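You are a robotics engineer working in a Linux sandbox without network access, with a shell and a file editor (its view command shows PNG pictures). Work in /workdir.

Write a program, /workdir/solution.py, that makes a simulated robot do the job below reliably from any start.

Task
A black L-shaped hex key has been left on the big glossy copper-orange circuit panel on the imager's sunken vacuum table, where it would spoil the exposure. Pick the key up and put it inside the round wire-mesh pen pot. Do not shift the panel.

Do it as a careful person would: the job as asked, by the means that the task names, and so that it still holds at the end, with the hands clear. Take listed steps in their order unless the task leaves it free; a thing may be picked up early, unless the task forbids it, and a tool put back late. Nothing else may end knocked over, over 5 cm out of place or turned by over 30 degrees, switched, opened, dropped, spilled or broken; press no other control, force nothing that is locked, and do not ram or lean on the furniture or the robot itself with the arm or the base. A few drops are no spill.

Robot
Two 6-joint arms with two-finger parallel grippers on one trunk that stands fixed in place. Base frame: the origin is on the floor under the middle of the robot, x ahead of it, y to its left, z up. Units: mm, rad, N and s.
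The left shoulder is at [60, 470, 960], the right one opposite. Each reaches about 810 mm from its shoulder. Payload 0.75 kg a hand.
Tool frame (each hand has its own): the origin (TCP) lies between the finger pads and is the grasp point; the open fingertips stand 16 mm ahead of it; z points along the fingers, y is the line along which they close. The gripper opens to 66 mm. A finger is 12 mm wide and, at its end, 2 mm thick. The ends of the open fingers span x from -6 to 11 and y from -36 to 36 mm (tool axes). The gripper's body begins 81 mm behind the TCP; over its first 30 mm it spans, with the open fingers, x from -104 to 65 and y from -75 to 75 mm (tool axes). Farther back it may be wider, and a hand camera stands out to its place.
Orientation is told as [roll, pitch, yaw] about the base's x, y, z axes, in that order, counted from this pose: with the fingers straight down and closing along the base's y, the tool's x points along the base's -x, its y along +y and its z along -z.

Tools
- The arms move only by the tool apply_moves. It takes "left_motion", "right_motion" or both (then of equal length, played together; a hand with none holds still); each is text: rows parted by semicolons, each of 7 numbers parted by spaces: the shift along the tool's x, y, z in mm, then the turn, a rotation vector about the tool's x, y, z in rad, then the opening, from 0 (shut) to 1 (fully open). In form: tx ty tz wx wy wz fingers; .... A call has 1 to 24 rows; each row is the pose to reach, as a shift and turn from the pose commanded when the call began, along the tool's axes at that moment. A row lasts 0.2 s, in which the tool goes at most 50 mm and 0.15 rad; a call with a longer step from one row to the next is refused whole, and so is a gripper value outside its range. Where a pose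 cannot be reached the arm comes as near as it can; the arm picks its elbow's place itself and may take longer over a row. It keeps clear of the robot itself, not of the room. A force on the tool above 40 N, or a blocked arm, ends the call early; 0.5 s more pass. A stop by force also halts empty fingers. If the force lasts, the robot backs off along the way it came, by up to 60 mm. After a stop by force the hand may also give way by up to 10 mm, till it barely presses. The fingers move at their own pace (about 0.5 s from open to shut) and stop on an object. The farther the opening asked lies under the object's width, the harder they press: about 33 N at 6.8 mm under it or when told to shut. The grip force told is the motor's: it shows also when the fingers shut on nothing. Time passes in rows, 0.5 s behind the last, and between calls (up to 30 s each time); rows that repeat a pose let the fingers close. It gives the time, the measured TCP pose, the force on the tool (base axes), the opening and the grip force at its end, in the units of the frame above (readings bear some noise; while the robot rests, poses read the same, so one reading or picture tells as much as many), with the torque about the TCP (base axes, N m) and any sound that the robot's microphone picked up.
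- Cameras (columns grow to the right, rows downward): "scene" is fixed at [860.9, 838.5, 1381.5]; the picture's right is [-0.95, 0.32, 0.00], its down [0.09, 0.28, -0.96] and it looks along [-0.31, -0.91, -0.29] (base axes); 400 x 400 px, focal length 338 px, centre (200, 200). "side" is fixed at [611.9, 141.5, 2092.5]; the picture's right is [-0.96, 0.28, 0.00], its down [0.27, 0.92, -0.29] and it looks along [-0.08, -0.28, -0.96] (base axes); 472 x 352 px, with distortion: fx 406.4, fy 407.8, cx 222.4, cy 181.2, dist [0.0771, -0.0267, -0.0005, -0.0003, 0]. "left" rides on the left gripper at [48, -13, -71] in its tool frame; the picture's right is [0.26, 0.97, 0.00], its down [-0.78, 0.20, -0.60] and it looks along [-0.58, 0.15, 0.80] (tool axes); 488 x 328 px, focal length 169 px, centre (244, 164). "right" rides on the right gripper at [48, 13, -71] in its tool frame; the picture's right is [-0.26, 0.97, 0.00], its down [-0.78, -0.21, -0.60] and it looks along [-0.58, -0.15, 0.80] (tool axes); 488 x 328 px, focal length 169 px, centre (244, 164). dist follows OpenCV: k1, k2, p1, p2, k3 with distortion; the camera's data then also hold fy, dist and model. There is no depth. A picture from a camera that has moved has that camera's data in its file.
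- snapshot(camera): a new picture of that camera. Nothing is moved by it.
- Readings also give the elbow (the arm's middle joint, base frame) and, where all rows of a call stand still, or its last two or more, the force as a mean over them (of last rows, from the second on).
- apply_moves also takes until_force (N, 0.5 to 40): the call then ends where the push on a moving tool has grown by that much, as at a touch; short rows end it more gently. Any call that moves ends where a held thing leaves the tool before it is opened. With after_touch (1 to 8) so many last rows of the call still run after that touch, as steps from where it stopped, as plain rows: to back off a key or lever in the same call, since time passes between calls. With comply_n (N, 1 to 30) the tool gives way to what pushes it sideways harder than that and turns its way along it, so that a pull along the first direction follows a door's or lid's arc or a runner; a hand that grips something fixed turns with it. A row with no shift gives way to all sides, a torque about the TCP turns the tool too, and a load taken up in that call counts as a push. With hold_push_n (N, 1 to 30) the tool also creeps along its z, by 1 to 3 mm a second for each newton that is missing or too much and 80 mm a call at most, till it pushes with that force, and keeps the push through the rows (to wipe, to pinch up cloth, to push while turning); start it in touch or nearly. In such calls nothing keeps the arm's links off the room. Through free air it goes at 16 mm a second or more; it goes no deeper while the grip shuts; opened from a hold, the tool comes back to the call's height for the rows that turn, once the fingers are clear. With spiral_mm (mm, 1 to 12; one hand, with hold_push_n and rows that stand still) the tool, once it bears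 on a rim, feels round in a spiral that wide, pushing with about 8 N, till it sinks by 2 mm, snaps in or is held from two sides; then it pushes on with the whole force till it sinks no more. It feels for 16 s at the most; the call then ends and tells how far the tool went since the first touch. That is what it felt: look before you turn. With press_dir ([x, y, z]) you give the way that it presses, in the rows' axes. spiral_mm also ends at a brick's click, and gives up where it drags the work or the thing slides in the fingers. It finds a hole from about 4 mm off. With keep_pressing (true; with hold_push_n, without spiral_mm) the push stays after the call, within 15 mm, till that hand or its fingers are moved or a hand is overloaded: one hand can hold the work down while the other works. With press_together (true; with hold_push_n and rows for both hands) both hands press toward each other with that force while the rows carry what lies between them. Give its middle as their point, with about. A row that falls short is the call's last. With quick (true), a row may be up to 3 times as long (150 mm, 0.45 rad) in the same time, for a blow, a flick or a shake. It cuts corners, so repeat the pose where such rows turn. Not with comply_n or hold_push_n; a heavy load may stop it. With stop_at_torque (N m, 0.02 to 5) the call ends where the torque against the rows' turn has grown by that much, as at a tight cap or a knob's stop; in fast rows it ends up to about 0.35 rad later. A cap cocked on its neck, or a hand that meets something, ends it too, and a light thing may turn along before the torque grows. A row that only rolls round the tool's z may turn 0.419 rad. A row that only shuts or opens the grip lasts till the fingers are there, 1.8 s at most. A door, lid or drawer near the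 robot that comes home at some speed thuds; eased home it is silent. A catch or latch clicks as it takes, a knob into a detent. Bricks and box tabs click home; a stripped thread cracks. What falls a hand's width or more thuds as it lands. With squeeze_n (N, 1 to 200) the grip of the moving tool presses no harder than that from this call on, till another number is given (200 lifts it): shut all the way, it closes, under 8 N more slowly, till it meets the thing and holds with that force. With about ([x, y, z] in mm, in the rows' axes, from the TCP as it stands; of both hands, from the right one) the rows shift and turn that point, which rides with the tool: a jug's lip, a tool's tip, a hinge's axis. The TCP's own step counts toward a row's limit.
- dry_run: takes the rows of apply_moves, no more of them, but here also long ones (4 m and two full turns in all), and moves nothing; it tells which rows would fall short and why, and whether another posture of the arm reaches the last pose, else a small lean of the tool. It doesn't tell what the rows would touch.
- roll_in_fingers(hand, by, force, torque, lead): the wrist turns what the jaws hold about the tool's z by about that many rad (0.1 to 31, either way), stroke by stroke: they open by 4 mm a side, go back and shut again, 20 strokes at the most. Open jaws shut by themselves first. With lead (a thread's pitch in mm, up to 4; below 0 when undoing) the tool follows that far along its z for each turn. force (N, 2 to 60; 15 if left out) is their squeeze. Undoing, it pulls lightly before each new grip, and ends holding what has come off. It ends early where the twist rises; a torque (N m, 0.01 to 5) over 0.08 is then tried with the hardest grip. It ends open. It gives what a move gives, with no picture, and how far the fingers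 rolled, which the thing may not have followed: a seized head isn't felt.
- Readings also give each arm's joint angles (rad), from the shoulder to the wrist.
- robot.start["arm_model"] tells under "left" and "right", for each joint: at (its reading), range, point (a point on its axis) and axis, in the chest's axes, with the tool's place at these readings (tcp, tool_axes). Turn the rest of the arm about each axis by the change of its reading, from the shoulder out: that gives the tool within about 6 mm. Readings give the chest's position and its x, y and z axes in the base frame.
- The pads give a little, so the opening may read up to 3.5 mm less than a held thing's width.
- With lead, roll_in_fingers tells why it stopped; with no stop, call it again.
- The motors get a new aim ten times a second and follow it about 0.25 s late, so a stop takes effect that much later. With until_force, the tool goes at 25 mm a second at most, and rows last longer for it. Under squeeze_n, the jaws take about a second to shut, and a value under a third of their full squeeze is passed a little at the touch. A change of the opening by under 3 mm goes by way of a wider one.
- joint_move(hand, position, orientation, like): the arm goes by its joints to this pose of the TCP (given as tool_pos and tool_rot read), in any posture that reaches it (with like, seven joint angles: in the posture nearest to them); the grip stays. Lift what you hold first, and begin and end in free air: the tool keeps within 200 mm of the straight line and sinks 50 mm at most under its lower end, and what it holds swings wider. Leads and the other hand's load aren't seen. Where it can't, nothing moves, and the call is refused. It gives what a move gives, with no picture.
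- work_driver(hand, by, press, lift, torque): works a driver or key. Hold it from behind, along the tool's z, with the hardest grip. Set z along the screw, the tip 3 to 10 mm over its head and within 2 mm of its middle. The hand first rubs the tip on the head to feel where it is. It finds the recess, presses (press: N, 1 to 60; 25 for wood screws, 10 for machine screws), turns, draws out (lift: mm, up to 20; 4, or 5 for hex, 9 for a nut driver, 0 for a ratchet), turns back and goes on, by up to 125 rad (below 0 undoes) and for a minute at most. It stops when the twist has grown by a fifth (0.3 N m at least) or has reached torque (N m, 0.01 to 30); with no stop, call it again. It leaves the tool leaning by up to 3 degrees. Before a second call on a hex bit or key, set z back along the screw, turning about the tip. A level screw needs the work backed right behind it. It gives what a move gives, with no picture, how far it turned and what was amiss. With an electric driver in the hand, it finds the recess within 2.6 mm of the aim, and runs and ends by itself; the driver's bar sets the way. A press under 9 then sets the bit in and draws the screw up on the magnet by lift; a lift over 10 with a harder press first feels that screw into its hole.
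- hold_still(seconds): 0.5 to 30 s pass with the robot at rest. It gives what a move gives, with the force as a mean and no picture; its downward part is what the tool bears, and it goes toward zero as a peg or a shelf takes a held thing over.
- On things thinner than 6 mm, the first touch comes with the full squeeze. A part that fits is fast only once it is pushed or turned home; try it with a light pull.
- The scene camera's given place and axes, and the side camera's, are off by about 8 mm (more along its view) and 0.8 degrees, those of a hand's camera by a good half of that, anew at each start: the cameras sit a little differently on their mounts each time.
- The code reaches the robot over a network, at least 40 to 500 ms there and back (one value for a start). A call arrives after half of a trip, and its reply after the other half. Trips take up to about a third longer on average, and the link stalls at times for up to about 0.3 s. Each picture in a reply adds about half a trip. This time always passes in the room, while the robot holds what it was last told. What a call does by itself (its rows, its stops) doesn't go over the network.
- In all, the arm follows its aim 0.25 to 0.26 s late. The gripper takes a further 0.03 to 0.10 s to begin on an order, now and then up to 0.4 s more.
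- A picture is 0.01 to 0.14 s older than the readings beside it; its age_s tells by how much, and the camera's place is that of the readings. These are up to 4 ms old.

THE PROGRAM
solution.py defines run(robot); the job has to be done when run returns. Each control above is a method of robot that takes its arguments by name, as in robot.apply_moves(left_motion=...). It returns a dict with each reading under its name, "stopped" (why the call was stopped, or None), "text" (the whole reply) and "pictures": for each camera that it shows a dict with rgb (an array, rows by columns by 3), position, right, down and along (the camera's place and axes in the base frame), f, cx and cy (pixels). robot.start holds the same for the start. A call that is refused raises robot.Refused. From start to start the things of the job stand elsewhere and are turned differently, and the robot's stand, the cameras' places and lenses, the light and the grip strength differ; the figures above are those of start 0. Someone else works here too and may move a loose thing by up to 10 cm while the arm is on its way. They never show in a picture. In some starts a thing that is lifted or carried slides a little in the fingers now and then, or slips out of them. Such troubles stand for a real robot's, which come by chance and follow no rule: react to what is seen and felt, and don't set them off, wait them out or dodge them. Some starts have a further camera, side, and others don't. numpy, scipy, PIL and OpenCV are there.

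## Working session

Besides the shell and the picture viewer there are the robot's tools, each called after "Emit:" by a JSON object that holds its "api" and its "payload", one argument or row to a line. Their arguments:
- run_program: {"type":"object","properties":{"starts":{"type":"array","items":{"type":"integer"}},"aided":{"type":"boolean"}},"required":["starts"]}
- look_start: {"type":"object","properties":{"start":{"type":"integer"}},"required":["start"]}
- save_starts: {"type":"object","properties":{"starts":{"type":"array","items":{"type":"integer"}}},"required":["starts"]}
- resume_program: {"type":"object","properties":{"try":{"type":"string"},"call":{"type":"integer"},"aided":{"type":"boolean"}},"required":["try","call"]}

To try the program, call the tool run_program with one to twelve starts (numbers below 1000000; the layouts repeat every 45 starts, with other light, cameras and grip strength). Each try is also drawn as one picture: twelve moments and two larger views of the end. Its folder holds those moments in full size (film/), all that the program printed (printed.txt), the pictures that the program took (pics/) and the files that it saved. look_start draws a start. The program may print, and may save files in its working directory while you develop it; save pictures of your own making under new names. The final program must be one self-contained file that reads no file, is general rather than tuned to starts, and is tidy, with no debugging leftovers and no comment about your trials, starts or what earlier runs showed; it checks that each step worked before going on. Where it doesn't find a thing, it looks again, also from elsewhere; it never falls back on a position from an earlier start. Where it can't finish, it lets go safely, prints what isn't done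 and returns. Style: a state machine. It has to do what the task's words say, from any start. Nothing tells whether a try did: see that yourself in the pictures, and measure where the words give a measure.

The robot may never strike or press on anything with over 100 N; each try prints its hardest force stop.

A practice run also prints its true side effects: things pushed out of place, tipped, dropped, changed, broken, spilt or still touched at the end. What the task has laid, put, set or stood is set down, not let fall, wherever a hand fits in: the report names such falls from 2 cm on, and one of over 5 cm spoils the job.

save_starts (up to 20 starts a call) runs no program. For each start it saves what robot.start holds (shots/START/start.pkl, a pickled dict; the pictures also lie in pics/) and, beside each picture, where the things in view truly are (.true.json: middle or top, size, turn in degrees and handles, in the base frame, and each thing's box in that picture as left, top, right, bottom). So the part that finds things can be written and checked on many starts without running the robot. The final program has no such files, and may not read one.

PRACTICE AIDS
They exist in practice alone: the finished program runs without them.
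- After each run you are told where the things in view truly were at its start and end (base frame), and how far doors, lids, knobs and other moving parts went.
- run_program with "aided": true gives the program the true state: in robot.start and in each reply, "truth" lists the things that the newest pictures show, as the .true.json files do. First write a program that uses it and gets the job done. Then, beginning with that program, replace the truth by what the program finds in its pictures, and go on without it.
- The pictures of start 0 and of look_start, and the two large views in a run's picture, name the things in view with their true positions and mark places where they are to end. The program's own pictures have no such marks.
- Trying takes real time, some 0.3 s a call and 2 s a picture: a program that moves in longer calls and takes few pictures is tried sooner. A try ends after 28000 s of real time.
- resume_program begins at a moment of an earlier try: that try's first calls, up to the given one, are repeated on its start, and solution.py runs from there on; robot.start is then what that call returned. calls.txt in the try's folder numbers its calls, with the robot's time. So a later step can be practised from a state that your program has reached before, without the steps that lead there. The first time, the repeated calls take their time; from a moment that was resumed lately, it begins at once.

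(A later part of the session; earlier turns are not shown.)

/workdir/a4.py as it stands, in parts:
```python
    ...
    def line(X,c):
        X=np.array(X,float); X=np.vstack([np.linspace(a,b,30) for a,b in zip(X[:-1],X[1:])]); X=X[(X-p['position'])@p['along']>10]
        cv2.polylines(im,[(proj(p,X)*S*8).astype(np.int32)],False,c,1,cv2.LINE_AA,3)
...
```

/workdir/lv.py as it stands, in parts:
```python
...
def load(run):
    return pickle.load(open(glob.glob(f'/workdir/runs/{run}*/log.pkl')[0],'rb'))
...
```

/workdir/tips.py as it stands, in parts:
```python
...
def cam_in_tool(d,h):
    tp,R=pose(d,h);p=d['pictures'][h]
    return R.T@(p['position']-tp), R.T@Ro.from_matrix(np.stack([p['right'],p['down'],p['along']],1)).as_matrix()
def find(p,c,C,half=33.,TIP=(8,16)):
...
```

View /workdir/v/a.png

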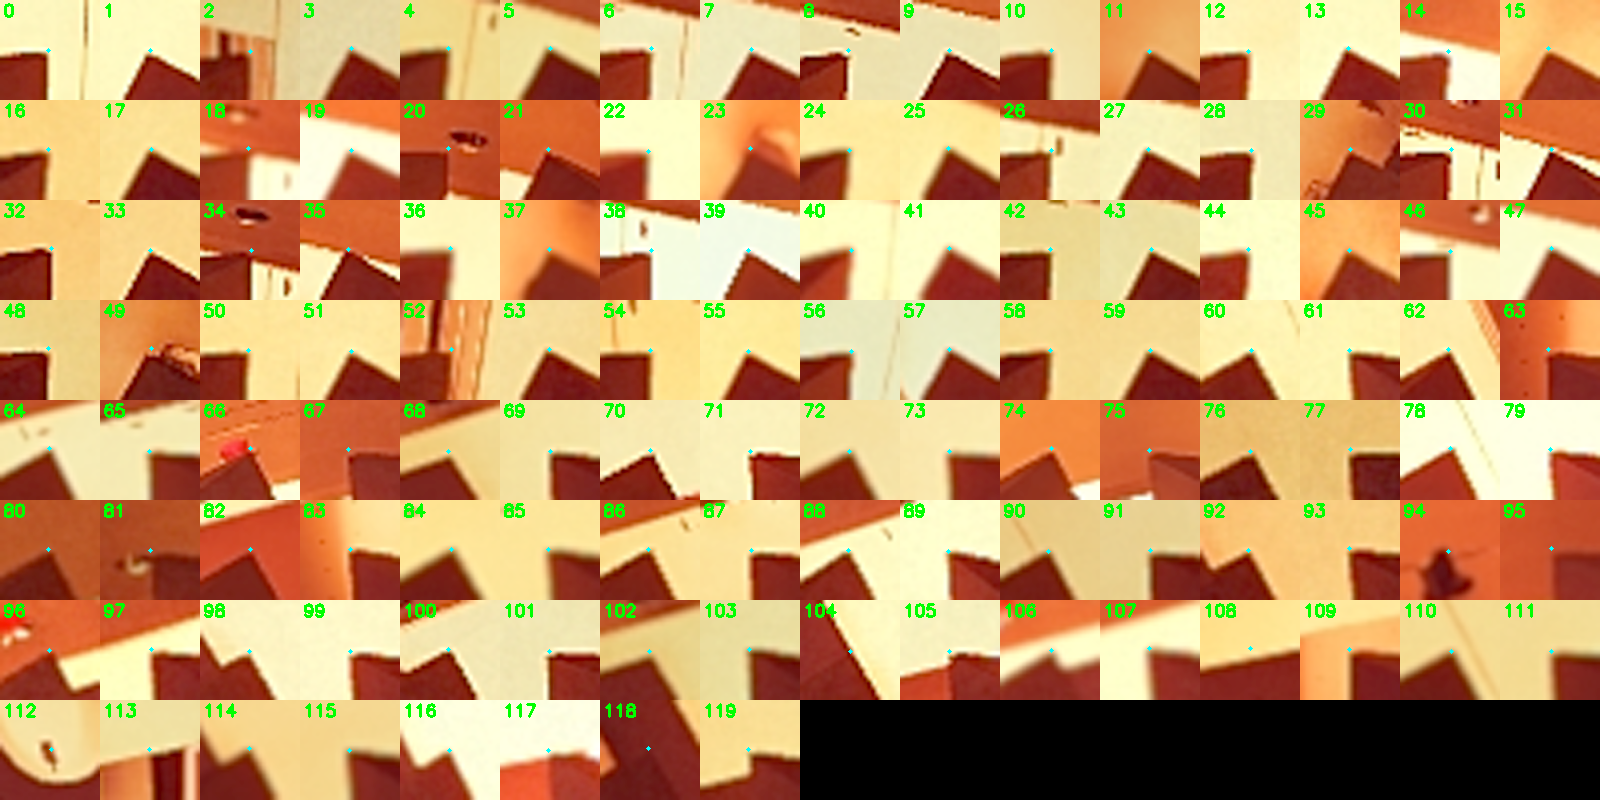

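```bash
mkdir -p /workdir/src; cd /workdir; cat > src/p1_vision.py <<'E'
"""Moves the hex key from the circuit panel into the mesh pen pot.

The key is longer than the pot is wide, and often no single arm reaches both. So one
hand lifts the key off the panel and lays it on the counter; the hand nearer to the pot
takes it by the end of its long leg, turns it upright and stands it in the pot.

Units are mm, rad, N and s, in the robot's base frame.
"""
from dataclasses import dataclass, replace

import cv2
import numpy as np
from scipy.optimize import least_squares
from scipy.spatial.transform import Rotation

UP = np.array([0.0, 0.0, 1.0])
HANDS = ("left", "right")

# The station and its things. Heights are first guesses that sight and touch correct.
PANEL_Z, COUNTER_Z = 874.0, 900.0
KEY_LONG, KEY_SHORT, KEY_RADIUS = 92.8, 34.8, 3.2      # legs from the bend's middle
POT_RADIUS, POT_HEIGHT, POT_FLOOR = 39.0, 97.0, 3.0
WORKSPACE = (180.0, 900.0, -620.0, 620.0)              # x from, x to, y from, y to

# The gripper, in tool axes. TIP lies between the fingertips' corners on the camera's side.
TIP = np.array([9.0, 0.0, 16.0])
FULL_WIDTH = 66.0
FINGER = np.array([[9, 0, 16], [-3, 0, 16], [9, 2, 16], [-3, 2, 16],
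                   [16, 0, -50], [-13, 0, -50], [16, 38, -50], [-13, 38, -50]], float)


def unit(v):
    return v / np.linalg.norm(v, axis=-1, keepdims=True)


def turn(rotvec):
    return Rotation.from_rotvec(rotvec).as_matrix()


def rotvec(matrix):
    return Rotation.from_matrix(matrix).as_rotvec()


def heading(angle):
    angle = np.asarray(angle, float)
    return np.stack([np.cos(angle), np.sin(angle), np.zeros_like(angle)], -1)


def sample(image, uv):
    """Bilinear values of an image at pixel positions; NaN outside it."""
    flat = np.nan_to_num(uv.reshape(-1, 2), nan=-9.0).clip(-9, 9999).astype(np.float32)
    count = len(flat)
    grid = np.resize(flat, (-(-count // 1000), 1000, 2))
    values = cv2.remap(image, grid, None, cv2.INTER_LINEAR, borderValue=np.nan)
    return values.ravel()[:count].reshape(uv.shape[:-1])


def climb(score, mean, spread, rounds=9, batch=900):
    """Maximises score(parameter rows, blur) by the cross-entropy method, coarse to fine."""
    rng = np.random.default_rng(0)
    cov = spread.T @ spread
    for step in range(rounds):
        rows = rng.multivariate_normal(mean, cov, batch)
        rows[0] = mean
        values = score(rows, max(0.0, 1.0 - step / (rounds - 3)))
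        elite = rows[np.argsort(-values)[:batch // 16]]
        mean, cov = elite.mean(0), 1.2 * np.cov(elite.T) + 0.05 * cov
    return mean


# ---------------------------------------------------------------------------- cameras

class View:
    """A picture with its camera. Pixels that show the hand's own fingers are NaN."""

    def __init__(self, picture):
        self.rgb = picture["rgb"].astype(np.float32)
        self.position = np.array(picture["position"], float)
        axes = np.stack([picture["right"], picture["down"], picture["along"]], 1)
        self.axes = Rotation.from_matrix(axes).as_matrix()
        self.focal = np.array([picture["f"], picture.get("fy", picture["f"])], float)
        self.centre = np.array([picture["cx"], picture["cy"]], float) - 0.5
        self.dist = np.array(picture.get("dist", np.zeros(5)), float)
        self.shade = np.log(cv2.GaussianBlur(self.rgb.sum(2), (0, 0), 0.6) + 20)
        self.green = cv2.GaussianBlur(self.rgb[..., 1], (0, 0), 1.0)
        self.hidden = np.zeros(self.shade.shape, bool)

    def project(self, points):
        v = (np.asarray(points, float) - self.position) @ self.axes
        depth = np.where(v[..., 2] > 5, v[..., 2], np.nan)
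        x, y = v[..., 0] / depth, v[..., 1] / depth
        if self.dist.any():
            k1, k2, p1, p2, k3 = self.dist
            r2 = np.where(x * x + y * y < 1.5, x * x + y * y, np.nan)
            gain = 1 + r2 * (k1 + r2 * (k2 + r2 * k3))
            x, y = (x * gain + 2 * p1 * x * y + p2 * (r2 + 2 * x * x),
                    y * gain + p1 * (r2 + 2 * y * y) + 2 * p2 * x * y)
        return np.stack([x, y], -1) * self.focal + self.centre

    def rays(self, uv):
        xy = (np.asarray(uv, float) - self.centre) / self.focal
        if self.dist.any():
            xy = cv2.undistortPoints(xy[:, None], np.eye(3), self.dist)[:, 0]
        return unit(np.c_[xy, np.ones(len(xy))]) @ self.axes.T

    def hide(self, solid):
        """Blanks the convex solid with these corners."""
        uv = self.project(solid)
        hull = cv2.convexHull(uv[np.isfinite(uv).all(1)].round().astype(np.int32))
        mask = cv2.fillConvexPoly(np.zeros(self.shade.shape, np.uint8), hull, 1)
        self.hidden |= cv2.dilate(mask, np.ones((5, 5), np.uint8)) > 0
        self.shade[self.hidden] = self.green[self.hidden] = np.nan

    def edge_planes(self):
        """Normals of the planes through the camera and each straight edge, and edge lengths."""
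        grey = self.rgb[..., :2].mean(2).astype(np.uint8)
        found = cv2.createLineSegmentDetector(cv2.LSD_REFINE_STD).detect(grey)[0]
        ends = np.zeros((0, 2, 2)) if found is None else found.reshape(-1, 2, 2)
        length = np.linalg.norm(ends[:, 1] - ends[:, 0], axis=1)
        column, row = ends.mean(1).astype(int).T
        keep = (length > 14) & ~self.hidden[row, column]
        if not keep.any():
            return np.zeros((0, 3)), length[keep]
        return unit(np.cross(self.rays(ends[keep, 0]), self.rays(ends[keep, 1]))), length[keep]


def room_yaw(view):
    """The direction of the room's walls and furniture, within a quarter turn."""
    normals, length = view.edge_planes()
    angles = np.radians(np.arange(-45, 45, 0.25))
    miss = np.minimum(np.abs(heading(angles) @ normals.T),
                      np.abs(heading(angles + np.pi / 2) @ normals.T))
    return angles[(np.minimum(length, 80) * np.exp(-0.5 * (miss / 0.02) ** 2)).sum(1).argmax()]


def tilt_error(view, yaw, reach, doubt):
    """The turn that lines the picture's straight edges up with the room's three axes.

    It is searched within reach of none, and is held back by the prior spread doubt
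    wherever the edges leave it open.
    """
    normals, length = view.edge_planes()
    room = turn(UP * yaw)
    normals = normals @ room
    noise = np.hypot(0.004, 0.35 / length)
    steps = np.arange(-reach, reach + 1e-6, 0.022)
    grid = np.stack(np.meshgrid(steps, steps, steps), -1).reshape(-1, 3)
    miss = np.abs(turn(grid) @ normals.T).min(1)
    votes = (np.minimum(length, 80) * np.exp(-0.5 * (miss / np.hypot(noise, 0.012)) ** 2)).sum(1)
    error = turn(grid[(votes - 20 * (grid ** 2).sum(1) / doubt ** 2).argmax()])
    for step in range(12):
        turned = normals @ error.T
        axis = np.abs(turned).argmin(1)
        miss = turned[np.arange(len(turned)), axis]
        slope = np.cross(turned, np.eye(3)[axis])
        scale = np.hypot(noise, 0.012 * 0.6 ** step)
        weight = 1 / (scale * (1 + (miss / scale / 1.5) ** 2)) ** 2
        matrix = (slope.T * weight) @ slope + np.eye(3) / doubt ** 2
        pull = slope.T @ (weight * miss) + rotvec(error) / doubt ** 2
        error = turn(-np.linalg.solve(matrix, pull)) @ error
    return room @ error @ room.T


def mount_from_fingertips(view):
    """The camera's true place in tool axes, from the open fingertips, or None.

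    The view's camera has to be given in tool axes.
    """
    tips = np.array([TIP + [0, side * FULL_WIDTH / 2, 0] for side in (-1, 1)])
    steps = np.arange(-26, 26.1, 0.5)
    shifts = np.stack(np.meshgrid(steps, steps), -1)
    seen = []
    for tip, side in zip(tips, (-1, 1)):
        apex = view.project(tip)
        edges = unit(view.project(tip + np.array([[-5, 0, 0], [1, 5 * side, -10]])) - apex)
        fit = 1.0
        for edge, other in (edges, edges[::-1]):
            out = np.array([-edge[1], edge[0]])
            out *= -1.2 * np.sign(out @ other)
            spots = apex + shifts + edge * np.arange(2, 11, 1.5)[:, None, None, None]
            step = sample(view.shade, spots + out) - sample(view.shade, spots - out)
            fit = fit * np.tanh(step / 0.8).mean(0).clip(0)
        if np.nanmax(fit) < 0.2:
            return None
        seen.append(apex + shifts.reshape(-1, 2)[np.nanargmax(fit)])
    result = least_squares(lambda d: (view.project(tips - d) - seen).ravel(), np.zeros(3))
    if np.abs(result.fun).max() > 1.5 or np.linalg.norm(result.x) > 20:
        return None
    return view.position + result.x


def ground_grid(box, cell, z):
    x, y = np.meshgrid(np.arange(box[0], box[1], cell), np.arange(box[2], box[3], cell),
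                       indexing="ij")
    return np.stack([x, y, np.full_like(x, z)], -1)


def box_around(point, reach):
    return (point[0] - reach, point[0] + reach, point[1] - reach, point[1] + reach)


def peaks(score, count, apart):
    """Indices of the highest separate peaks of a map."""
    score = np.nan_to_num(score, nan=-9.0).astype(np.float32)
    top = cv2.dilate(score, np.ones((2 * apart + 1,) * 2, np.uint8))
    spots = np.argwhere((score >= top) & (score > 0))
    return [tuple(spot) for spot in spots[np.argsort(-score[tuple(spots.T)])[:count]]]


# ---------------------------------------------------------------------------- the key

@dataclass
class Key:
    """A key lying flat: its bend, its long leg's yaw, and the side its short leg is on."""
    bend: np.ndarray
    yaw: float
    side: int
    score: float = 0.0

    @property
    def long_way(self):
        return heading(self.yaw)

    @property
    def short_way(self):
        return heading(self.yaw + self.side * np.pi / 2)

    @property
    def middle(self):
        return self.bend + self.long_way * 45 + self.short_way * 10

    def points(self):
        return self.bend + np.vstack([np.linspace(0, KEY_LONG, 6)[:, None] * self.long_way,
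                                      np.linspace(17, KEY_SHORT, 2)[:, None] * self.short_way])


def outline_contrast(view, bend, long_way, short_way, blur):
    """How much darker than its surroundings each part of the key's outline is.

    Takes rows of poses. Gives, for each, a value between -1 and 1 for both sides of each
    half of the long leg, both sides of the short leg, and the three ends (NaN if unseen).
    """
    def contrast(points, way, mode):
        ray = points - view.position
        pixel = np.linalg.norm(ray, axis=-1, keepdims=True) / view.focal[0]
        ray = unit(ray)
        if mode == "end":
            facing = (way * ray).sum(-1, keepdims=True)
            out, edge = unit(way - facing * ray), KEY_RADIUS * np.abs(facing)
        else:
            out, edge = mode * unit(np.cross(way, ray)), KEY_RADIUS
        gap = pixel * (1.3 + 2.2 * blur)
        inner = edge - gap if mode == "end" else np.maximum(edge - gap, 0)
        step = (sample(view.shade, view.project(points + out * (edge + gap)))
                - sample(view.shade, view.project(points + out * inner)))
        values = np.tanh(step / 0.3)
        seen = np.isfinite(values).sum(1)
        return np.where(seen * 2 >= values.shape[1], np.nansum(values, 1) / seen.clip(1), np.nan)

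    def along(way, start, stop, count):
        return bend[:, None] + way[:, None] * np.linspace(start, stop, count)[:, None]

    legs = ((long_way, 8, 48, 7), (long_way, 52, KEY_LONG - 2, 7), (short_way, 9, KEY_SHORT - 2, 6))
    parts = [contrast(along(*leg), leg[0][:, None], side) for leg in legs for side in (-1, 1)]
    for way, length in ((long_way, KEY_LONG), (short_way, KEY_SHORT), (-long_way, KEY_RADIUS)):
        parts.append(contrast(along(way, length, length, 1), way[:, None], "end"))
    return np.stack(parts, 1)


OUTLINE_WEIGHTS = np.array([1, 1, 1, 1, 1, 1, 0.8, 0.6, 0.6]) / 8.0


def outline_score(parts):
    """One figure for a fit: a key has to show all of its parts, not only most."""
    parts = np.nan_to_num(parts, nan=0.1)
    groups = np.r_[parts[:6].reshape(3, 2).mean(1), parts[6:8].mean()]
    return float(0.6 * parts @ OUTLINE_WEIGHTS + 0.4 * groups.min())


def fit_key(view, guess, shift=5.0, height_doubt=4.0):
    """Refines a lying key's pose, its height too, on its outline in the picture."""
    def contrasts(rows, blur):
        return outline_contrast(view, rows[:, :3], heading(rows[:, 3]),
                                heading(rows[:, 3] + guess.side * np.pi / 2), blur)

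    def score(rows, blur):
        fit = np.nan_to_num(contrasts(rows, blur), nan=0.1) @ OUTLINE_WEIGHTS
        return fit - 0.004 * ((rows[:, 2] - guess.bend[2]) / height_doubt) ** 2

    ray = guess.middle - view.position
    swing = np.r_[-45 * heading(guess.yaw + np.pi / 2), 1]
    spread = np.array([[shift, 0, 0, 0], [0, shift, 0, 0],
                       np.r_[ray / ray[2], 0] * height_doubt, swing * 0.06])
    best = climb(score, np.r_[guess.bend, guess.yaw], spread)
    return Key(best[:3], best[3], guess.side, outline_score(contrasts(best[None], 0.0)[0]))


def search_key(view, z, box, count=5):
    """Fits of the most key-like dark shapes that lie on the level z, best first."""
    cell = 2.0
    ground = ground_grid(box, cell, z + KEY_RADIUS)
    uv = view.project(ground)
    shade = np.nan_to_num(view.shade, nan=0.0)
    pixel = np.linalg.norm(ground - view.position, axis=-1) / view.focal[0]
    dark = np.zeros(pixel.shape, np.float32)
    for size in (21, 13, 7):
        disc = cv2.getStructuringElement(cv2.MORPH_ELLIPSE, (size, size))
        thin = np.where(view.hidden, np.nan, cv2.morphologyEx(shade, cv2.MORPH_BLACKHAT, disc))
        dark = np.where((size == 21) | (13 / pixel < size), np.tanh(sample(thin, uv) / 0.3), dark)
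    dark = np.nan_to_num(dark, nan=0.1).astype(np.float32)

    def mean_along(start, stop):
        kernel = np.zeros((61, 61), np.float32)
        a, b = (np.round((p[1::-1] / cell + 30) * 16).astype(int).tolist() for p in (start, stop))
        kernel = cv2.line(kernel.astype(np.uint8), a, b, 255, 1, cv2.LINE_AA, 4).astype(np.float32)
        return kernel / kernel.sum()

    best, pose = np.full(dark.shape, -9.0), np.zeros(dark.shape + (2,))
    for yaw in np.radians(np.arange(0, 360, 6)):
        u, v = heading(yaw), heading(yaw + np.pi / 2)
        bend = -45 * u

        def ridge(start, stop, across):
            flanks = sum(mean_along(start + s * across, stop + s * across) for s in (-12, 12))
            return cv2.filter2D(dark, -1, mean_along(start, stop) - 0.5 * flanks)

        long_leg = np.minimum(ridge(bend, 0 * u, v), ridge(0 * u, 45 * u, v))
        beyond = cv2.filter2D(dark, -1, mean_along(54 * u, 59 * u) + mean_along(-59 * u, -55 * u))
        for side in (-1, 1):
            short_leg = ridge(bend + side * 10 * v, bend + side * 32 * v, u)
            value = long_leg + 0.5 * short_leg + np.minimum(long_leg, short_leg) - 0.3 * beyond
            better = value > best
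            best[better], pose[better] = value[better], (yaw, side)
    guesses = [Key(ground[i] - 45 * heading(pose[i][0]), pose[i][0], int(pose[i][1]))
               for i in peaks(best, count, 8)]
    return sorted((fit_key(view, guess) for guess in guesses), key=lambda key: -key.score)


# ---------------------------------------------------------------------------- the pot

@dataclass
class Pot:
    base: np.ndarray
    score: float = 0.0

    @property
    def mouth(self):
        return self.base + UP * POT_HEIGHT


def pot_contrast(view, bases, blur, count=36):
    """For rows of places: how clearly the rim shows as a ring and the floor as a dark disc."""
    ways = heading(np.arange(count) * 2 * np.pi / count)
    results = []
    for height, radius in ((POT_HEIGHT, POT_RADIUS), (2.0, POT_RADIUS - 0.5)):
        ring = bases[:, None] + UP * height + ways * radius
        uv = view.project(ring)
        tangent = unit(view.project(ring + np.cross(UP, ways)) - uv)
        out = np.stack([-tangent[..., 1], tangent[..., 0]], -1)
        out *= np.sign((out * (view.project(ring + ways) - uv)).sum(-1, keepdims=True))
        wire = 1.8 * view.focal[0] / np.linalg.norm(ring - view.position, axis=-1, keepdims=True)
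        out *= wire + 1.3 + 2.0 * blur
        inner, middle, outer = (sample(view.shade, uv + s * out) for s in (-1, 0, 1))
        step = (inner + outer) / 2 - middle if height > 50 else outer - (inner + middle) / 2
        values = np.tanh(step / 0.3)
        seen = np.isfinite(values).sum(1)
        results.append(np.nansum(values, 1) / seen.clip(0.6 * count))
    return np.stack(results, 1)


def fit_pot(view, guess, shift=6.0, height_doubt=5.0):
    def score(rows, blur):
        fit = pot_contrast(view, rows, blur, 60) @ [0.6, 0.4]
        return fit - 0.004 * ((rows[:, 2] - guess[2]) / height_doubt) ** 2

    ray = guess + UP * 50 - view.position
    spread = np.array([[shift, 0, 0], [0, shift, 0], ray / ray[2] * height_doubt])
    base = climb(score, guess, spread, batch=500)
    parts = pot_contrast(view, base[None], 0.0, 60)[0]
    return Pot(base, float(0.5 * parts.mean() + 0.5 * parts.min()))


def search_pot(view, box, count=4):
    """Fits of the most pot-like shapes that stand on the counter, best first."""
    ground = ground_grid(box, 5.0, COUNTER_Z)
    parts = np.vstack([pot_contrast(view, row, 0.6, 24) for row in ground])
    score = (parts.mean(1) + parts.min(1)).reshape(ground.shape[:2])
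    return sorted((fit_pot(view, ground[i]) for i in peaks(score, count, 6)),
                  key=lambda pot: -pot.score)
E
cat > t1.py <<'E'
import sys,pickle,json,time; sys.path.insert(0,'src')
from p1_vision import *
np.set_printoptions(precision=0,suppress=True,linewidth=200)
for s in range(int(sys.argv[1]),int(sys.argv[2])):
    d=pickle.load(open(f'shots/{s}/start.pkl','rb'))
    T={x['name']:x for x in json.load(open(f'shots/{s}/pics/000_scene.true.json'))['things']}
    kb=np.array(T['large hex key']['centre'])+[-15.8,-44.8,0]; pb=np.array(T['pen pot']['centre'])-[0,0,49]
    yaw=room_yaw(View(d['pictures']['scene']))
    for c in('scene','side'):
        t0=time.time()
        v=View(d['pictures'][c]); v.axes=tilt_error(v,yaw*0,0.022,0.012)@v.axes
        K=search_key(v,PANEL_Z,WORKSPACE); P=search_pot(v,WORKSPACE)
        f=lambda L,e:' '.join(('*' if np.linalg.norm(e(k)[:2])<45 else '')+'%.2f'%k.score for k in L)
        print(s,c,'yaw %.1f'%np.degrees(yaw),'K',f(K,lambda k:k.bend-kb),K[0].bend-kb,'P',f(P,lambda p:p.base-pb),P[0].base-pb,'%.1fs'%(time.time()-t0),flush=True)
E
export OMP_NUM_THREADS=1; python3 t1.py 0 15 > o1.txt & python3 t1.py 15 30 > o2.txt; wait; cat o1.txt o2.txt
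```

```text
0 scene yaw 0.0 K 0.55 0.51 0.44 0.43 0.33 [-101.  155.   -1.] P *0.50 0.31 0.25 0.25 [  4. -11. -11.] 5.0s
0 side yaw 0.0 K *0.67 0.60 0.42 0.38 0.28 [-4. -1. -0.] P *0.39 0.19 0.18 0.18 [-1.  0.  3.] 5.2s
1 scene yaw 0.8 K *0.78 0.64 0.63 0.52 0.46 [ 6. -4. -4.] P *0.33 0.29 0.27 0.21 [  3. -13.  -1.] 5.0s
1 side yaw 0.8 K *0.76 0.70 0.67 0.51 0.49 [ 2. -1. -0.] P *0.48 0.23 0.16 0.14 [ 7. -4.  3.] 5.1s
2 scene yaw 0.0 K *0.90 0.52 0.52 0.48 0.39 [-0.  6.  0.] P *0.39 0.31 0.27 0.24 [3. 8. 0.] 4.9s
2 side yaw 0.0 K 0.69 0.68 0.57 0.56 0.48 [-166.  187.    1.] P *0.53 0.27 0.25 0.23 [ 3. -5.  0.] 5.1s
3 scene yaw 1.2 K *0.77 0.59 0.57 0.49 0.43 [-6. 15.  0.] P 0.58 0.34 0.21 0.20 [-13.  45. -10.] 5.0s
3 side yaw 1.2 K 0.67 0.66 0.61 *0.54 0.34 [-177.  189.    1.] P *0.40 0.28 0.25 0.20 [ 3. -7. -1.] 5.0s
4 scene yaw 0.0 K *0.83 0.64 0.40 0.22 0.02 [ 7.  8. -2.] P *0.40 0.39 0.33 0.20 [-10. -21. -15.] 5.0s
4 side yaw 0.0 K 0.59 0.57 0.50 0.42 0.37 [-113.  260.    0.] P *0.43 0.34 0.26 0.25 [-1.  8. -0.] 5.1s
5 scene yaw -0.5 K *0.80 0.53 0.40 0.31 0.21 [-6. -2. -1.] P 0.28 0.23 0.18 0.13 [ -78. -135.   -5.] 5.0s
5 side yaw -0.5 K *0.74 0.73 0.57 0.51 0.40 [ 8. -0. -1.] P *0.35 0.28 0.19 0.17 [11.  8.  2.] 5.1s
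6 scene yaw -0.2 K 0.65 *0.60 0.56 0.56 0.53 [-116. -395.    0.] P *0.43 0.32 0.23 0.21 [-11.  -8. -14.] 5.0s
6 side yaw -0.2 K 0.70 0.70 *0.67 0.66 0.65 [-115.  234.   -1.] P *0.41 0.27 0.27 0.24 [-1. -3. -0.] 5.1s
7 scene yaw 0.0 K *0.90 0.53 0.40 0.38 0.27 [ 5. -2. -2.] P *0.56 0.28 0.28 0.21 [-20.  23. -18.] 5.0s
7 side yaw 0.0 K *0.80 0.54 0.54 0.36 0.33 [-5.  1. -1.] P *0.31 0.20 0.19 0.19 [-5.  5. -4.] 5.0s
8 scene yaw -0.5 K *0.72 0.60 0.58 0.57 0.36 [4. 1. 2.] P *0.49 0.31 0.29 0.22 [ -0.  41. -15.] 4.7s
8 side yaw -0.5 K 0.66 0.63 0.62 0.60 0.29 [-177.  161.   -0.] P *0.53 0.28 0.26 0.25 [ 1. -3. -1.] 4.9s
9 scene yaw 0.0 K 0.54 0.53 0.46 0.43 0.29 [-106. -401.   -1.] P *0.45 0.36 0.27 0.22 [ 7. -4. -6.] 4.5s
9 side yaw 0.0 K 0.57 *0.52 0.51 0.48 0.30 [-122. -314.   -1.] P *0.37 0.32 0.27 0.24 [-1.  5.  1.] 5.0s
10 scene yaw 0.8 K *0.90 0.58 0.55 0.49 0.40 [-5.  3. -2.] P *0.50 0.34 0.33 0.31 [-5.  6. -4.] 4.9s
10 side yaw 0.8 K 0.55 0.53 0.51 0.48 0.38 [-118. -323.   -1.] P *0.34 0.30 0.26 0.23 [-1. -7.  0.] 5.2s
11 scene yaw 0.8 K 0.65 0.54 0.46 0.45 0.26 [-247.  359.   -0.] P 0.37 0.33 *0.31 0.28 [  69. -722.    3.] 4.9s
11 side yaw 0.8 K *0.64 0.61 0.60 0.56 0.51 [ 3.  2. -1.] P *0.29 0.28 0.24 0.22 [5. 3. 0.] 5.1s
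12 scene yaw -0.2 K *0.66 0.58 0.35 0.07 0.06 [ 4.  7. -3.] P *0.58 0.26 0.25 0.25 [15. 13. 11.] 5.0s
12 side yaw -0.2 K *0.79 0.61 0.47 0.41 0.41 [-2. -0. -1.] P *0.33 0.23 0.18 0.17 [-0.  1. -1.] 5.2s
13 scene yaw -0.2 K *0.79 0.56 0.49 0.49 0.29 [ -6. -14.  -1.] P 0.28 0.26 *0.25 0.22 [-284. -358.  -12.] 4.9s
13 side yaw -0.2 K 0.70 0.64 *0.59 0.49 0.29 [-117.  187.   -0.] P *0.43 0.35 0.24 0.23 [10. -4. -1.] 5.0s
14 scene yaw 0.0 K *0.93 0.68 0.63 0.27 0.22 [-4. -0. -1.] P 0.33 0.33 0.25 0.22 [ -8.  50. -13.] 4.8s
14 side yaw 0.0 K *0.63 0.57 0.55 0.54 0.17 [ 2. -5. -1.] P *0.30 0.26 0.24 0.19 [ 8. -4.  3.] 4.8s
15 scene yaw 0.8 K *0.83 0.55 0.43 0.27 0.08 [ 1.  8. -2.] P *0.40 0.35 0.24 0.15 [ -3.  41. -16.] 4.9s
15 side yaw 0.8 K *0.67 0.64 0.59 0.49 0.35 [-5.  3. -1.] P *0.40 0.23 0.22 0.19 [-3.  2. -0.] 5.1s
16 scene yaw -1.0 K *0.97 0.55 0.53 0.49 0.45 [  2. -19.  -0.] P 0.28 0.24 0.20 0.14 [ 309. -220.    9.] 5.0s
16 side yaw -1.0 K 0.78 0.73 *0.64 0.55 0.50 [-196.  161.   -0.] P *0.43 0.27 0.25 0.19 [ 1. -1.  0.] 5.1s
17 scene yaw 0.5 K *0.86 0.64 0.59 0.43 0.22 [ 3.  2. -1.] P *0.39 0.25 0.23 0.19 [ -9.  42. -13.] 5.0s
17 side yaw 0.5 K 0.64 0.63 0.58 0.48 0.44 [-104. -324.    0.] P *0.40 0.33 0.23 0.21 [ 3. -5. -1.] 5.3s
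18 scene yaw 0.8 K *0.65 0.42 0.37 0.32 0.26 [ 4. -6. -0.] P *0.63 0.36 *0.32 0.23 [15. 18. 22.] 5.1s
18 side yaw 0.8 K 0.59 0.59 0.56 *0.50 0.34 [-115.  261.   -1.] P 0.27 0.26 *0.26 0.25 [-103. -140.    2.] 5.0s
19 scene yaw 0.8 K *0.84 0.67 0.61 0.56 0.46 [ 4. 16. -0.] P *0.67 0.35 0.33 0.27 [23. 25. 15.] 5.0s
19 side yaw 0.8 K 0.59 0.57 *0.48 0.48 0.42 [-191.  194.   -2.] P *0.33 0.29 0.26 0.23 [ 2. -4.  0.] 5.2s
20 scene yaw -0.5 K *0.62 0.48 0.47 0.45 0.26 [ 6. 11. -1.] P *0.50 0.31 0.30 0.28 [11. 26. 15.] 5.1s
20 side yaw -0.5 K *0.70 0.69 0.49 0.45 0.17 [-4.  2. -2.] P *0.45 0.25 0.22 0.20 [-0. -1.  0.] 5.1s
21 scene yaw 0.2 K 0.40 0.39 0.36 0.35 0.21 [-161.  438.    0.] P 0.34 *0.32 0.28 0.27 [  75. -744.   -6.] 4.9s
21 side yaw 0.2 K 0.67 *0.63 0.61 0.40 0.38 [-156.  158.   -0.] P *0.45 0.27 0.24 0.21 [ 5. -9. -0.] 5.0s
22 scene yaw 1.0 K 0.61 0.51 0.33 0.32 0.32 [-220.  704.   -1.] P *0.31 0.28 0.26 0.22 [-2.  9. -6.] 4.9s
22 side yaw 1.0 K 0.64 0.57 0.54 0.54 0.51 [-114. -318.   -1.] P 0.34 0.30 0.27 0.26 [ -74. -311.    2.] 5.0s
23 scene yaw -0.5 K *0.77 0.65 0.51 0.42 0.31 [ 1. -5. -1.] P 0.38 *0.38 0.33 0.28 [  58. -688.   -3.] 4.7s
23 side yaw -0.5 K 0.76 0.75 0.53 0.36 0.31 [-196.  157.    0.] P *0.51 0.26 0.24 0.21 [ 5. -7. -3.] 4.9s
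24 scene yaw -0.8 K *0.77 0.60 0.46 0.23 0.13 [13. 20. -2.] P *0.66 0.33 0.26 0.24 [19. 16.  5.] 4.5s
24 side yaw -0.8 K 0.57 *0.53 0.53 0.42 0.35 [-193.  192.   -0.] P *0.32 0.28 0.26 0.22 [-3. -5.  1.] 5.0s
25 scene yaw -0.8 K *0.75 0.67 0.62 0.50 0.38 [ 1. -0. -1.] P *0.38 0.33 0.28 0.26 [ 1. -1. -3.] 4.9s
25 side yaw -0.8 K *0.75 0.59 0.55 0.47 0.31 [ 0. -4. -0.] P *0.42 0.24 0.15 0.14 [-2. -3. -7.] 5.1s
26 scene yaw 0.0 K *0.93 0.64 0.57 0.43 -0.01 [ 7.  0. -1.] P *0.35 0.29 0.21 0.19 [11.  8. -9.] 4.8s
26 side yaw 0.0 K 0.74 0.73 0.72 *0.64 0.49 [-120.  257.   -1.] P *0.44 0.39 0.33 0.28 [-5. -7. -0.] 5.1s
27 scene yaw 0.2 K *0.58 0.47 0.37 0.35 0.01 [ -1. -10.  -0.] P *0.40 0.31 0.24 0.17 [-17. -23. -13.] 5.0s
27 side yaw 0.2 K *0.53 0.52 0.49 0.36 0.24 [ 0.  6. -1.] P *0.38 0.27 0.22 0.21 [ 2.  2. -2.] 5.2s
28 scene yaw 0.0 K 0.57 0.49 0.43 0.43 0.24 [ 42. 201.  -3.] P 0.34 *0.31 0.31 0.27 [ 257. -452.   -0.] 5.0s
28 side yaw 0.0 K 0.71 *0.71 0.51 0.50 0.48 [-109.  200.   -3.] P *0.33 0.29 0.24 0.16 [ 7. -8. -1.] 5.0s
29 scene yaw 0.2 K *0.80 0.43 0.41 0.40 0.33 [-4. 10. -1.] P 0.38 0.37 *0.35 0.28 [  49. -678.   -2.] 4.8s
29 side yaw 0.2 K 0.72 *0.70 0.68 0.54 0.45 [-185.  164.    1.] P *0.47 0.23 0.20 0.19 [ 2.  1. -0.] 4.9s
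```

```bash
cd /workdir; cat > src/p2_arm.py <<'E'


# ---------------------------------------------------------------------------- the arms

FINGERS_DOWN = np.diag([-1.0, 1.0, -1.0])


def leaning(azimuth, lean):
    """Tool axes with the fingers leaning towards an azimuth and the camera underneath."""
    return turn(UP * azimuth) @ turn([0, -lean, 0]) @ FINGERS_DOWN


class Blocked(Exception):
    """A move could not be made as planned."""


class Slipped(Exception):
    """The key has left the fingers."""


class Arm:
    """One arm. Poses are those of the fingertips (TIP), with the tool's true axes."""

    def __init__(self, robot, name):
        self.robot, self.name = robot, name
        self.sign = 1 if name == "left" else -1
        start = self.reading = robot.start
        model = start["arm_model"][name]
        points = np.array(model["point"])
        self.shoulder = start["chest position"] + points[1] @ np.array(start["chest axes"])
        self.links = np.linalg.norm(np.diff([*points[[1, 3, 5]], model["tcp"]], axis=0), axis=1)
        self.tilt = np.eye(3)           # true axes = tilt @ axes as read
        self.aim_tcp, self.aim_axes = self.read_pose()
        self.opening = 1.0
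        self.holding = False
        self.mount = None               # the camera's true place in tool axes
        camera = View(start["pictures"][name])
        self.drawn_mount = (camera.position - self.aim_tcp) @ self.aim_axes
        self.camera_axes = self.aim_axes.T @ camera.axes

    def read_pose(self):
        axes = Rotation.from_euler("xyz", self.reading[self.name + "_tool_rot"]).as_matrix()
        return np.array(self.reading[self.name + "_tool_pos"], float), axes @ FINGERS_DOWN

    @property
    def tip(self):
        tcp, axes = self.read_pose()
        return tcp + axes @ TIP

    @property
    def axes(self):
        return self.tilt @ self.read_pose()[1]

    @property
    def aim(self):
        return self.aim_tcp + self.aim_axes @ TIP

    @property
    def width(self):
        return self.reading[self.name + "_width"]

    def joints(self, tcp, axes):
        """Base yaw, upper arm and forearm pitch and the three wrist angles, or None."""
        upper, fore, hand = self.links
        wrist = tcp - hand * axes[:, 2] - self.shoulder
        span = np.linalg.norm(wrist)
        if not 200 < span < upper + fore - 1:
            return None
        yaw = np.arctan2(wrist[1], wrist[0])
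        pitch = np.arctan2(np.hypot(*wrist[:2]), wrist[2])
        lift = pitch - np.arccos((span ** 2 + upper ** 2 - fore ** 2) / (2 * span * upper))
        dip = pitch + np.arccos((span ** 2 + fore ** 2 - upper ** 2) / (2 * span * fore))
        m = (turn(UP * yaw) @ turn([0, dip, 0])).T @ axes
        return np.array([yaw, lift, dip, np.arctan2(m[1, 2], m[0, 2]),
                         np.arccos(np.clip(m[2, 2], -1, 1)), np.arctan2(m[2, 1], -m[2, 0])])

    def ease(self, tip, axes):
        """How far (rad) a pose keeps the arm from its limits; below zero it is out of reach."""
        read = self.tilt.T @ axes
        q = self.joints(tip - read @ TIP, read)
        if q is None:
            return -1.0
        return min(q[2] - q[1] - 0.4, 1.38 - q[1], 2.2 - abs(q[3]), q[4] - 0.2, 2.15 - q[4],
                   2.95 - abs(q[5]))

    def path(self, tip, axes, speed):
        """Tool poses on a straight line, turning the way that the wrist's joints allow."""
        axes = self.tilt.T @ axes
        tcp = tip - axes @ TIP
        q0, q1 = self.joints(self.aim_tcp, self.aim_axes), self.joints(tcp, axes)
        if q1 is None:
            raise Blocked("the pose is out of the %s arm's reach" % self.name)
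        share = np.linspace(0, 1, 41)[:, None]
        if q0 is None or np.abs(q1 - q0).max() < 0.3:
            turns = self.aim_axes @ turn(share * rotvec(self.aim_axes.T @ axes))
        else:
            q = q0 + share * (q1 - q0)
            turns = (Rotation.from_euler("ZY", q[:, [0, 2]])
                     * Rotation.from_euler("ZYZ", q[:, 3:])).as_matrix()
        swing = np.linalg.norm(rotvec(turns[:-1].transpose(0, 2, 1) @ turns[1:]), axis=1).max() * 40
        count = int(np.ceil(max(np.linalg.norm(tcp - self.aim_tcp) / speed,
                                swing / min(0.1, speed / 150), 1)))
        steps = np.ones(count) if count < 3 else np.r_[0.5, np.ones(count - 1), 0.5]
        shares = np.cumsum(steps) / steps.sum()
        blend = Slerp(share[:, 0], Rotation.from_matrix(turns))
        return [(self.aim + s * (tip - self.aim) - m @ TIP, m)
                for s, m in zip(shares, blend(shares.clip(0, 1)).as_matrix())]

    def play(self, poses, **options):
        for first in range(0, len(poses), 24):
            batch = poses[first:first + 24]
            rows = [np.r_[(tcp - self.aim_tcp) @ self.aim_axes, rotvec(self.aim_axes.T @ axes),
                          self.opening] for tcp, axes in batch]
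            motion = "; ".join(" ".join("%.5f" % v for v in row) for row in rows)
            self.reading = self.robot.apply_moves(**{self.name + "_motion": motion}, **options)
            self.aim_tcp, self.aim_axes = batch[-1]
            if self.reading["stopped"]:
                self.aim_tcp, self.aim_axes = self.read_pose()
            if self.holding and self.width < 1.5:
                self.holding = False
                raise Slipped
            if self.reading["stopped"]:
                raise Blocked(self.reading["stopped"])

    def move(self, tip, axes=None, speed=30.0):
        """Moves the aim, by speed mm a row. The soft arm comes to rest near it."""
        axes = self.tilt @ self.aim_axes if axes is None else axes
        self.play(self.path(np.array(tip, float), axes, speed))

    def set_opening(self, width, **options):
        self.opening = width / FULL_WIDTH
        self.play([(self.aim_tcp, self.aim_axes)] * 3, **options)

    def view_from(self, picture, yaw):
        """A view of the hand's camera, placed by its true mount and the room's edges."""
        view = View(picture)
        read = self.read_pose()[1]
        mount = self.drawn_mount if self.mount is None else self.mount
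        view.position, view.axes = mount, self.camera_axes
        for side in (-1, 1):
            view.hide((FINGER + [0, max(self.width, 0) / 2, 0]) * [1, side, 1])
        view.axes = self.tilt @ read @ self.camera_axes
        change = tilt_error(view, yaw, 0.132, 0.05)
        self.tilt, view.axes = change @ self.tilt, change @ view.axes
        view.position = self.tip + self.axes @ (mount - TIP)
        return view
E
sed -i 's/^from scipy.spatial.transform import Rotation$/from scipy.spatial.transform import Rotation, Slerp/' src/p1_vision.py
cat > src/dev.py <<'E'


import pickle as _pk
class _Spy:
    def __init__(s, robot):
        s._r = robot; s.start = robot.start; s.Refused = robot.Refused; s.log = [('start', {}, robot.start)]
    def __getattr__(s, name):
        def call(**kw):
            r = getattr(s._r, name)(**kw); s.log.append((name, kw, r)); return r
        return call
    def truth(s, name):
        for _, _, r in s.log[::-1]:
            for x in r.get('truth') or []:
                if x['name'] == name: return x
    def note(s, *a): s.log.append(('note', a, {}))
_run = run
def run(robot):
    np.set_printoptions(precision=1, suppress=True, linewidth=200)
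    spy = _Spy(robot)
    try: _run(spy)
    finally: _pk.dump(spy.log, open('log.pkl', 'wb'))
E
cat > src/e1.py <<'E'
def run(robot):
    A={h:Arm(robot,h) for h in HANDS}
    D=np.radians
    print(robot.dry_run(right_motion='0 0 0 0 0 0 1; -900 0 0 0 0 0 1')['text'])
    pics={h:[robot.start['pictures'][h]] for h in HANDS}
    def look(a,tag):
        p=robot.snapshot(camera=a.name)['pictures'][a.name]
        if a.width>65: pics[a.name].append(p)
        v=a.view_from(p,0.); robot.note(tag,a.name,v.position,v.axes,a.tip,a.width)
        print(tag,a.name,'tip',a.tip,'err',a.tip-a.aim,'tilt',np.degrees(rotvec(a.tilt)),'F',a.reading[a.name+'_contact_force'])
        return v
    def calib(a):
        v=View(dict(pics[a.name][0],rgb=np.max([p['rgb'] for p in pics[a.name]],0)))
        v.position,v.axes=a.drawn_mount,a.camera_axes
        a.mount=mount_from_fingertips(v); print('mount',a.mount); robot.note('mount',a.name,a.mount)
    L,R=A['left'],A['right']
    R.move([300,-450,1150],leaning(0,0),40)
    L.move([400,220,1150],leaning(0,0),40); look(L,'survey')
    L.move([480,220,1150],leaning(0,D(22)),40); look(L,'survey'); calib(L)
    pot=np.array(robot.truth('pen pot')['centre'])
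    L.move([pot[0]-10,pot[1],1080],leaning(D(-20),D(20)),40); look(L,'pot')
    L.move([300,450,1150],leaning(0,0),40)
    R.move([400,-180,1120],leaning(0,0),40); look(R,'survey')
    R.move([480,-180,1100],leaning(0,D(15)),40); look(R,'survey')
    R.move([580,-180,1070],leaning(0,D(30)),40); look(R,'survey'); calib(R)
    kb=np.array(robot.truth('large hex key')['centre'])+[-15.8,-44.8,0]
    g=kb+[21,0,-3]
    lean=next(l for l in range(20,50,5) if R.ease(g+UP*45,leaning(0,D(l)))>0.25 or l==45)
    ax=leaning(0,D(lean)); print('lean',lean,R.ease(g,ax))
    R.opening=0.5
    R.move(g+UP*90,ax); v=look(R,'hover')
    key=search_key(v,PANEL_Z,box_around(kb,150),2)[0]; print(key,key.bend-kb)
    R.move(key.bend+key.short_way*21+UP*45,ax,15); v=look(R,'hover')
    key=fit_key(v,key); print(key,key.bend-kb)
    g=key.bend+key.short_way*21-UP*3
    R.move(np.r_[R.aim[:2]+g[:2]-R.tip[:2],g[2]+20],ax,10); v=look(R,'hover')
    key=fit_key(v,key); print(key,key.bend-kb)
    g=key.bend+key.short_way*21-UP*3
    for z in (12,9,6,3,0,-3,-6,-9):
        R.move(np.r_[R.aim[:2],g[2]+z],None,5)
        print(z,'t',R.reading['t'],'tip-g',R.tip-g,'F',R.reading['right_contact_force'])
    look(R,'touch')
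    R.move(np.r_[R.aim[:2],g[2]+3],None,5); print('tip-g',R.tip-g,'F',R.reading['right_contact_force'])
    R.set_opening(0); print('w',R.width,R.reading['right_finger_force'],'tip-g',R.tip-g); look(R,'shut')
    R.move(R.aim+UP*80,None,10); print('w',R.width); look(R,'lift'); print(robot.truth('large hex key'),R.tip)
    R.move(np.r_[R.aim[:2],g[2]],None,8); print('tip-g',R.tip-g)
    R.set_opening(25); R.move(R.aim+UP*80,None,10)
E
cat src/p1_vision.py src/p2_arm.py src/e1.py src/dev.py > solution.py
```

```text
(no output)
```

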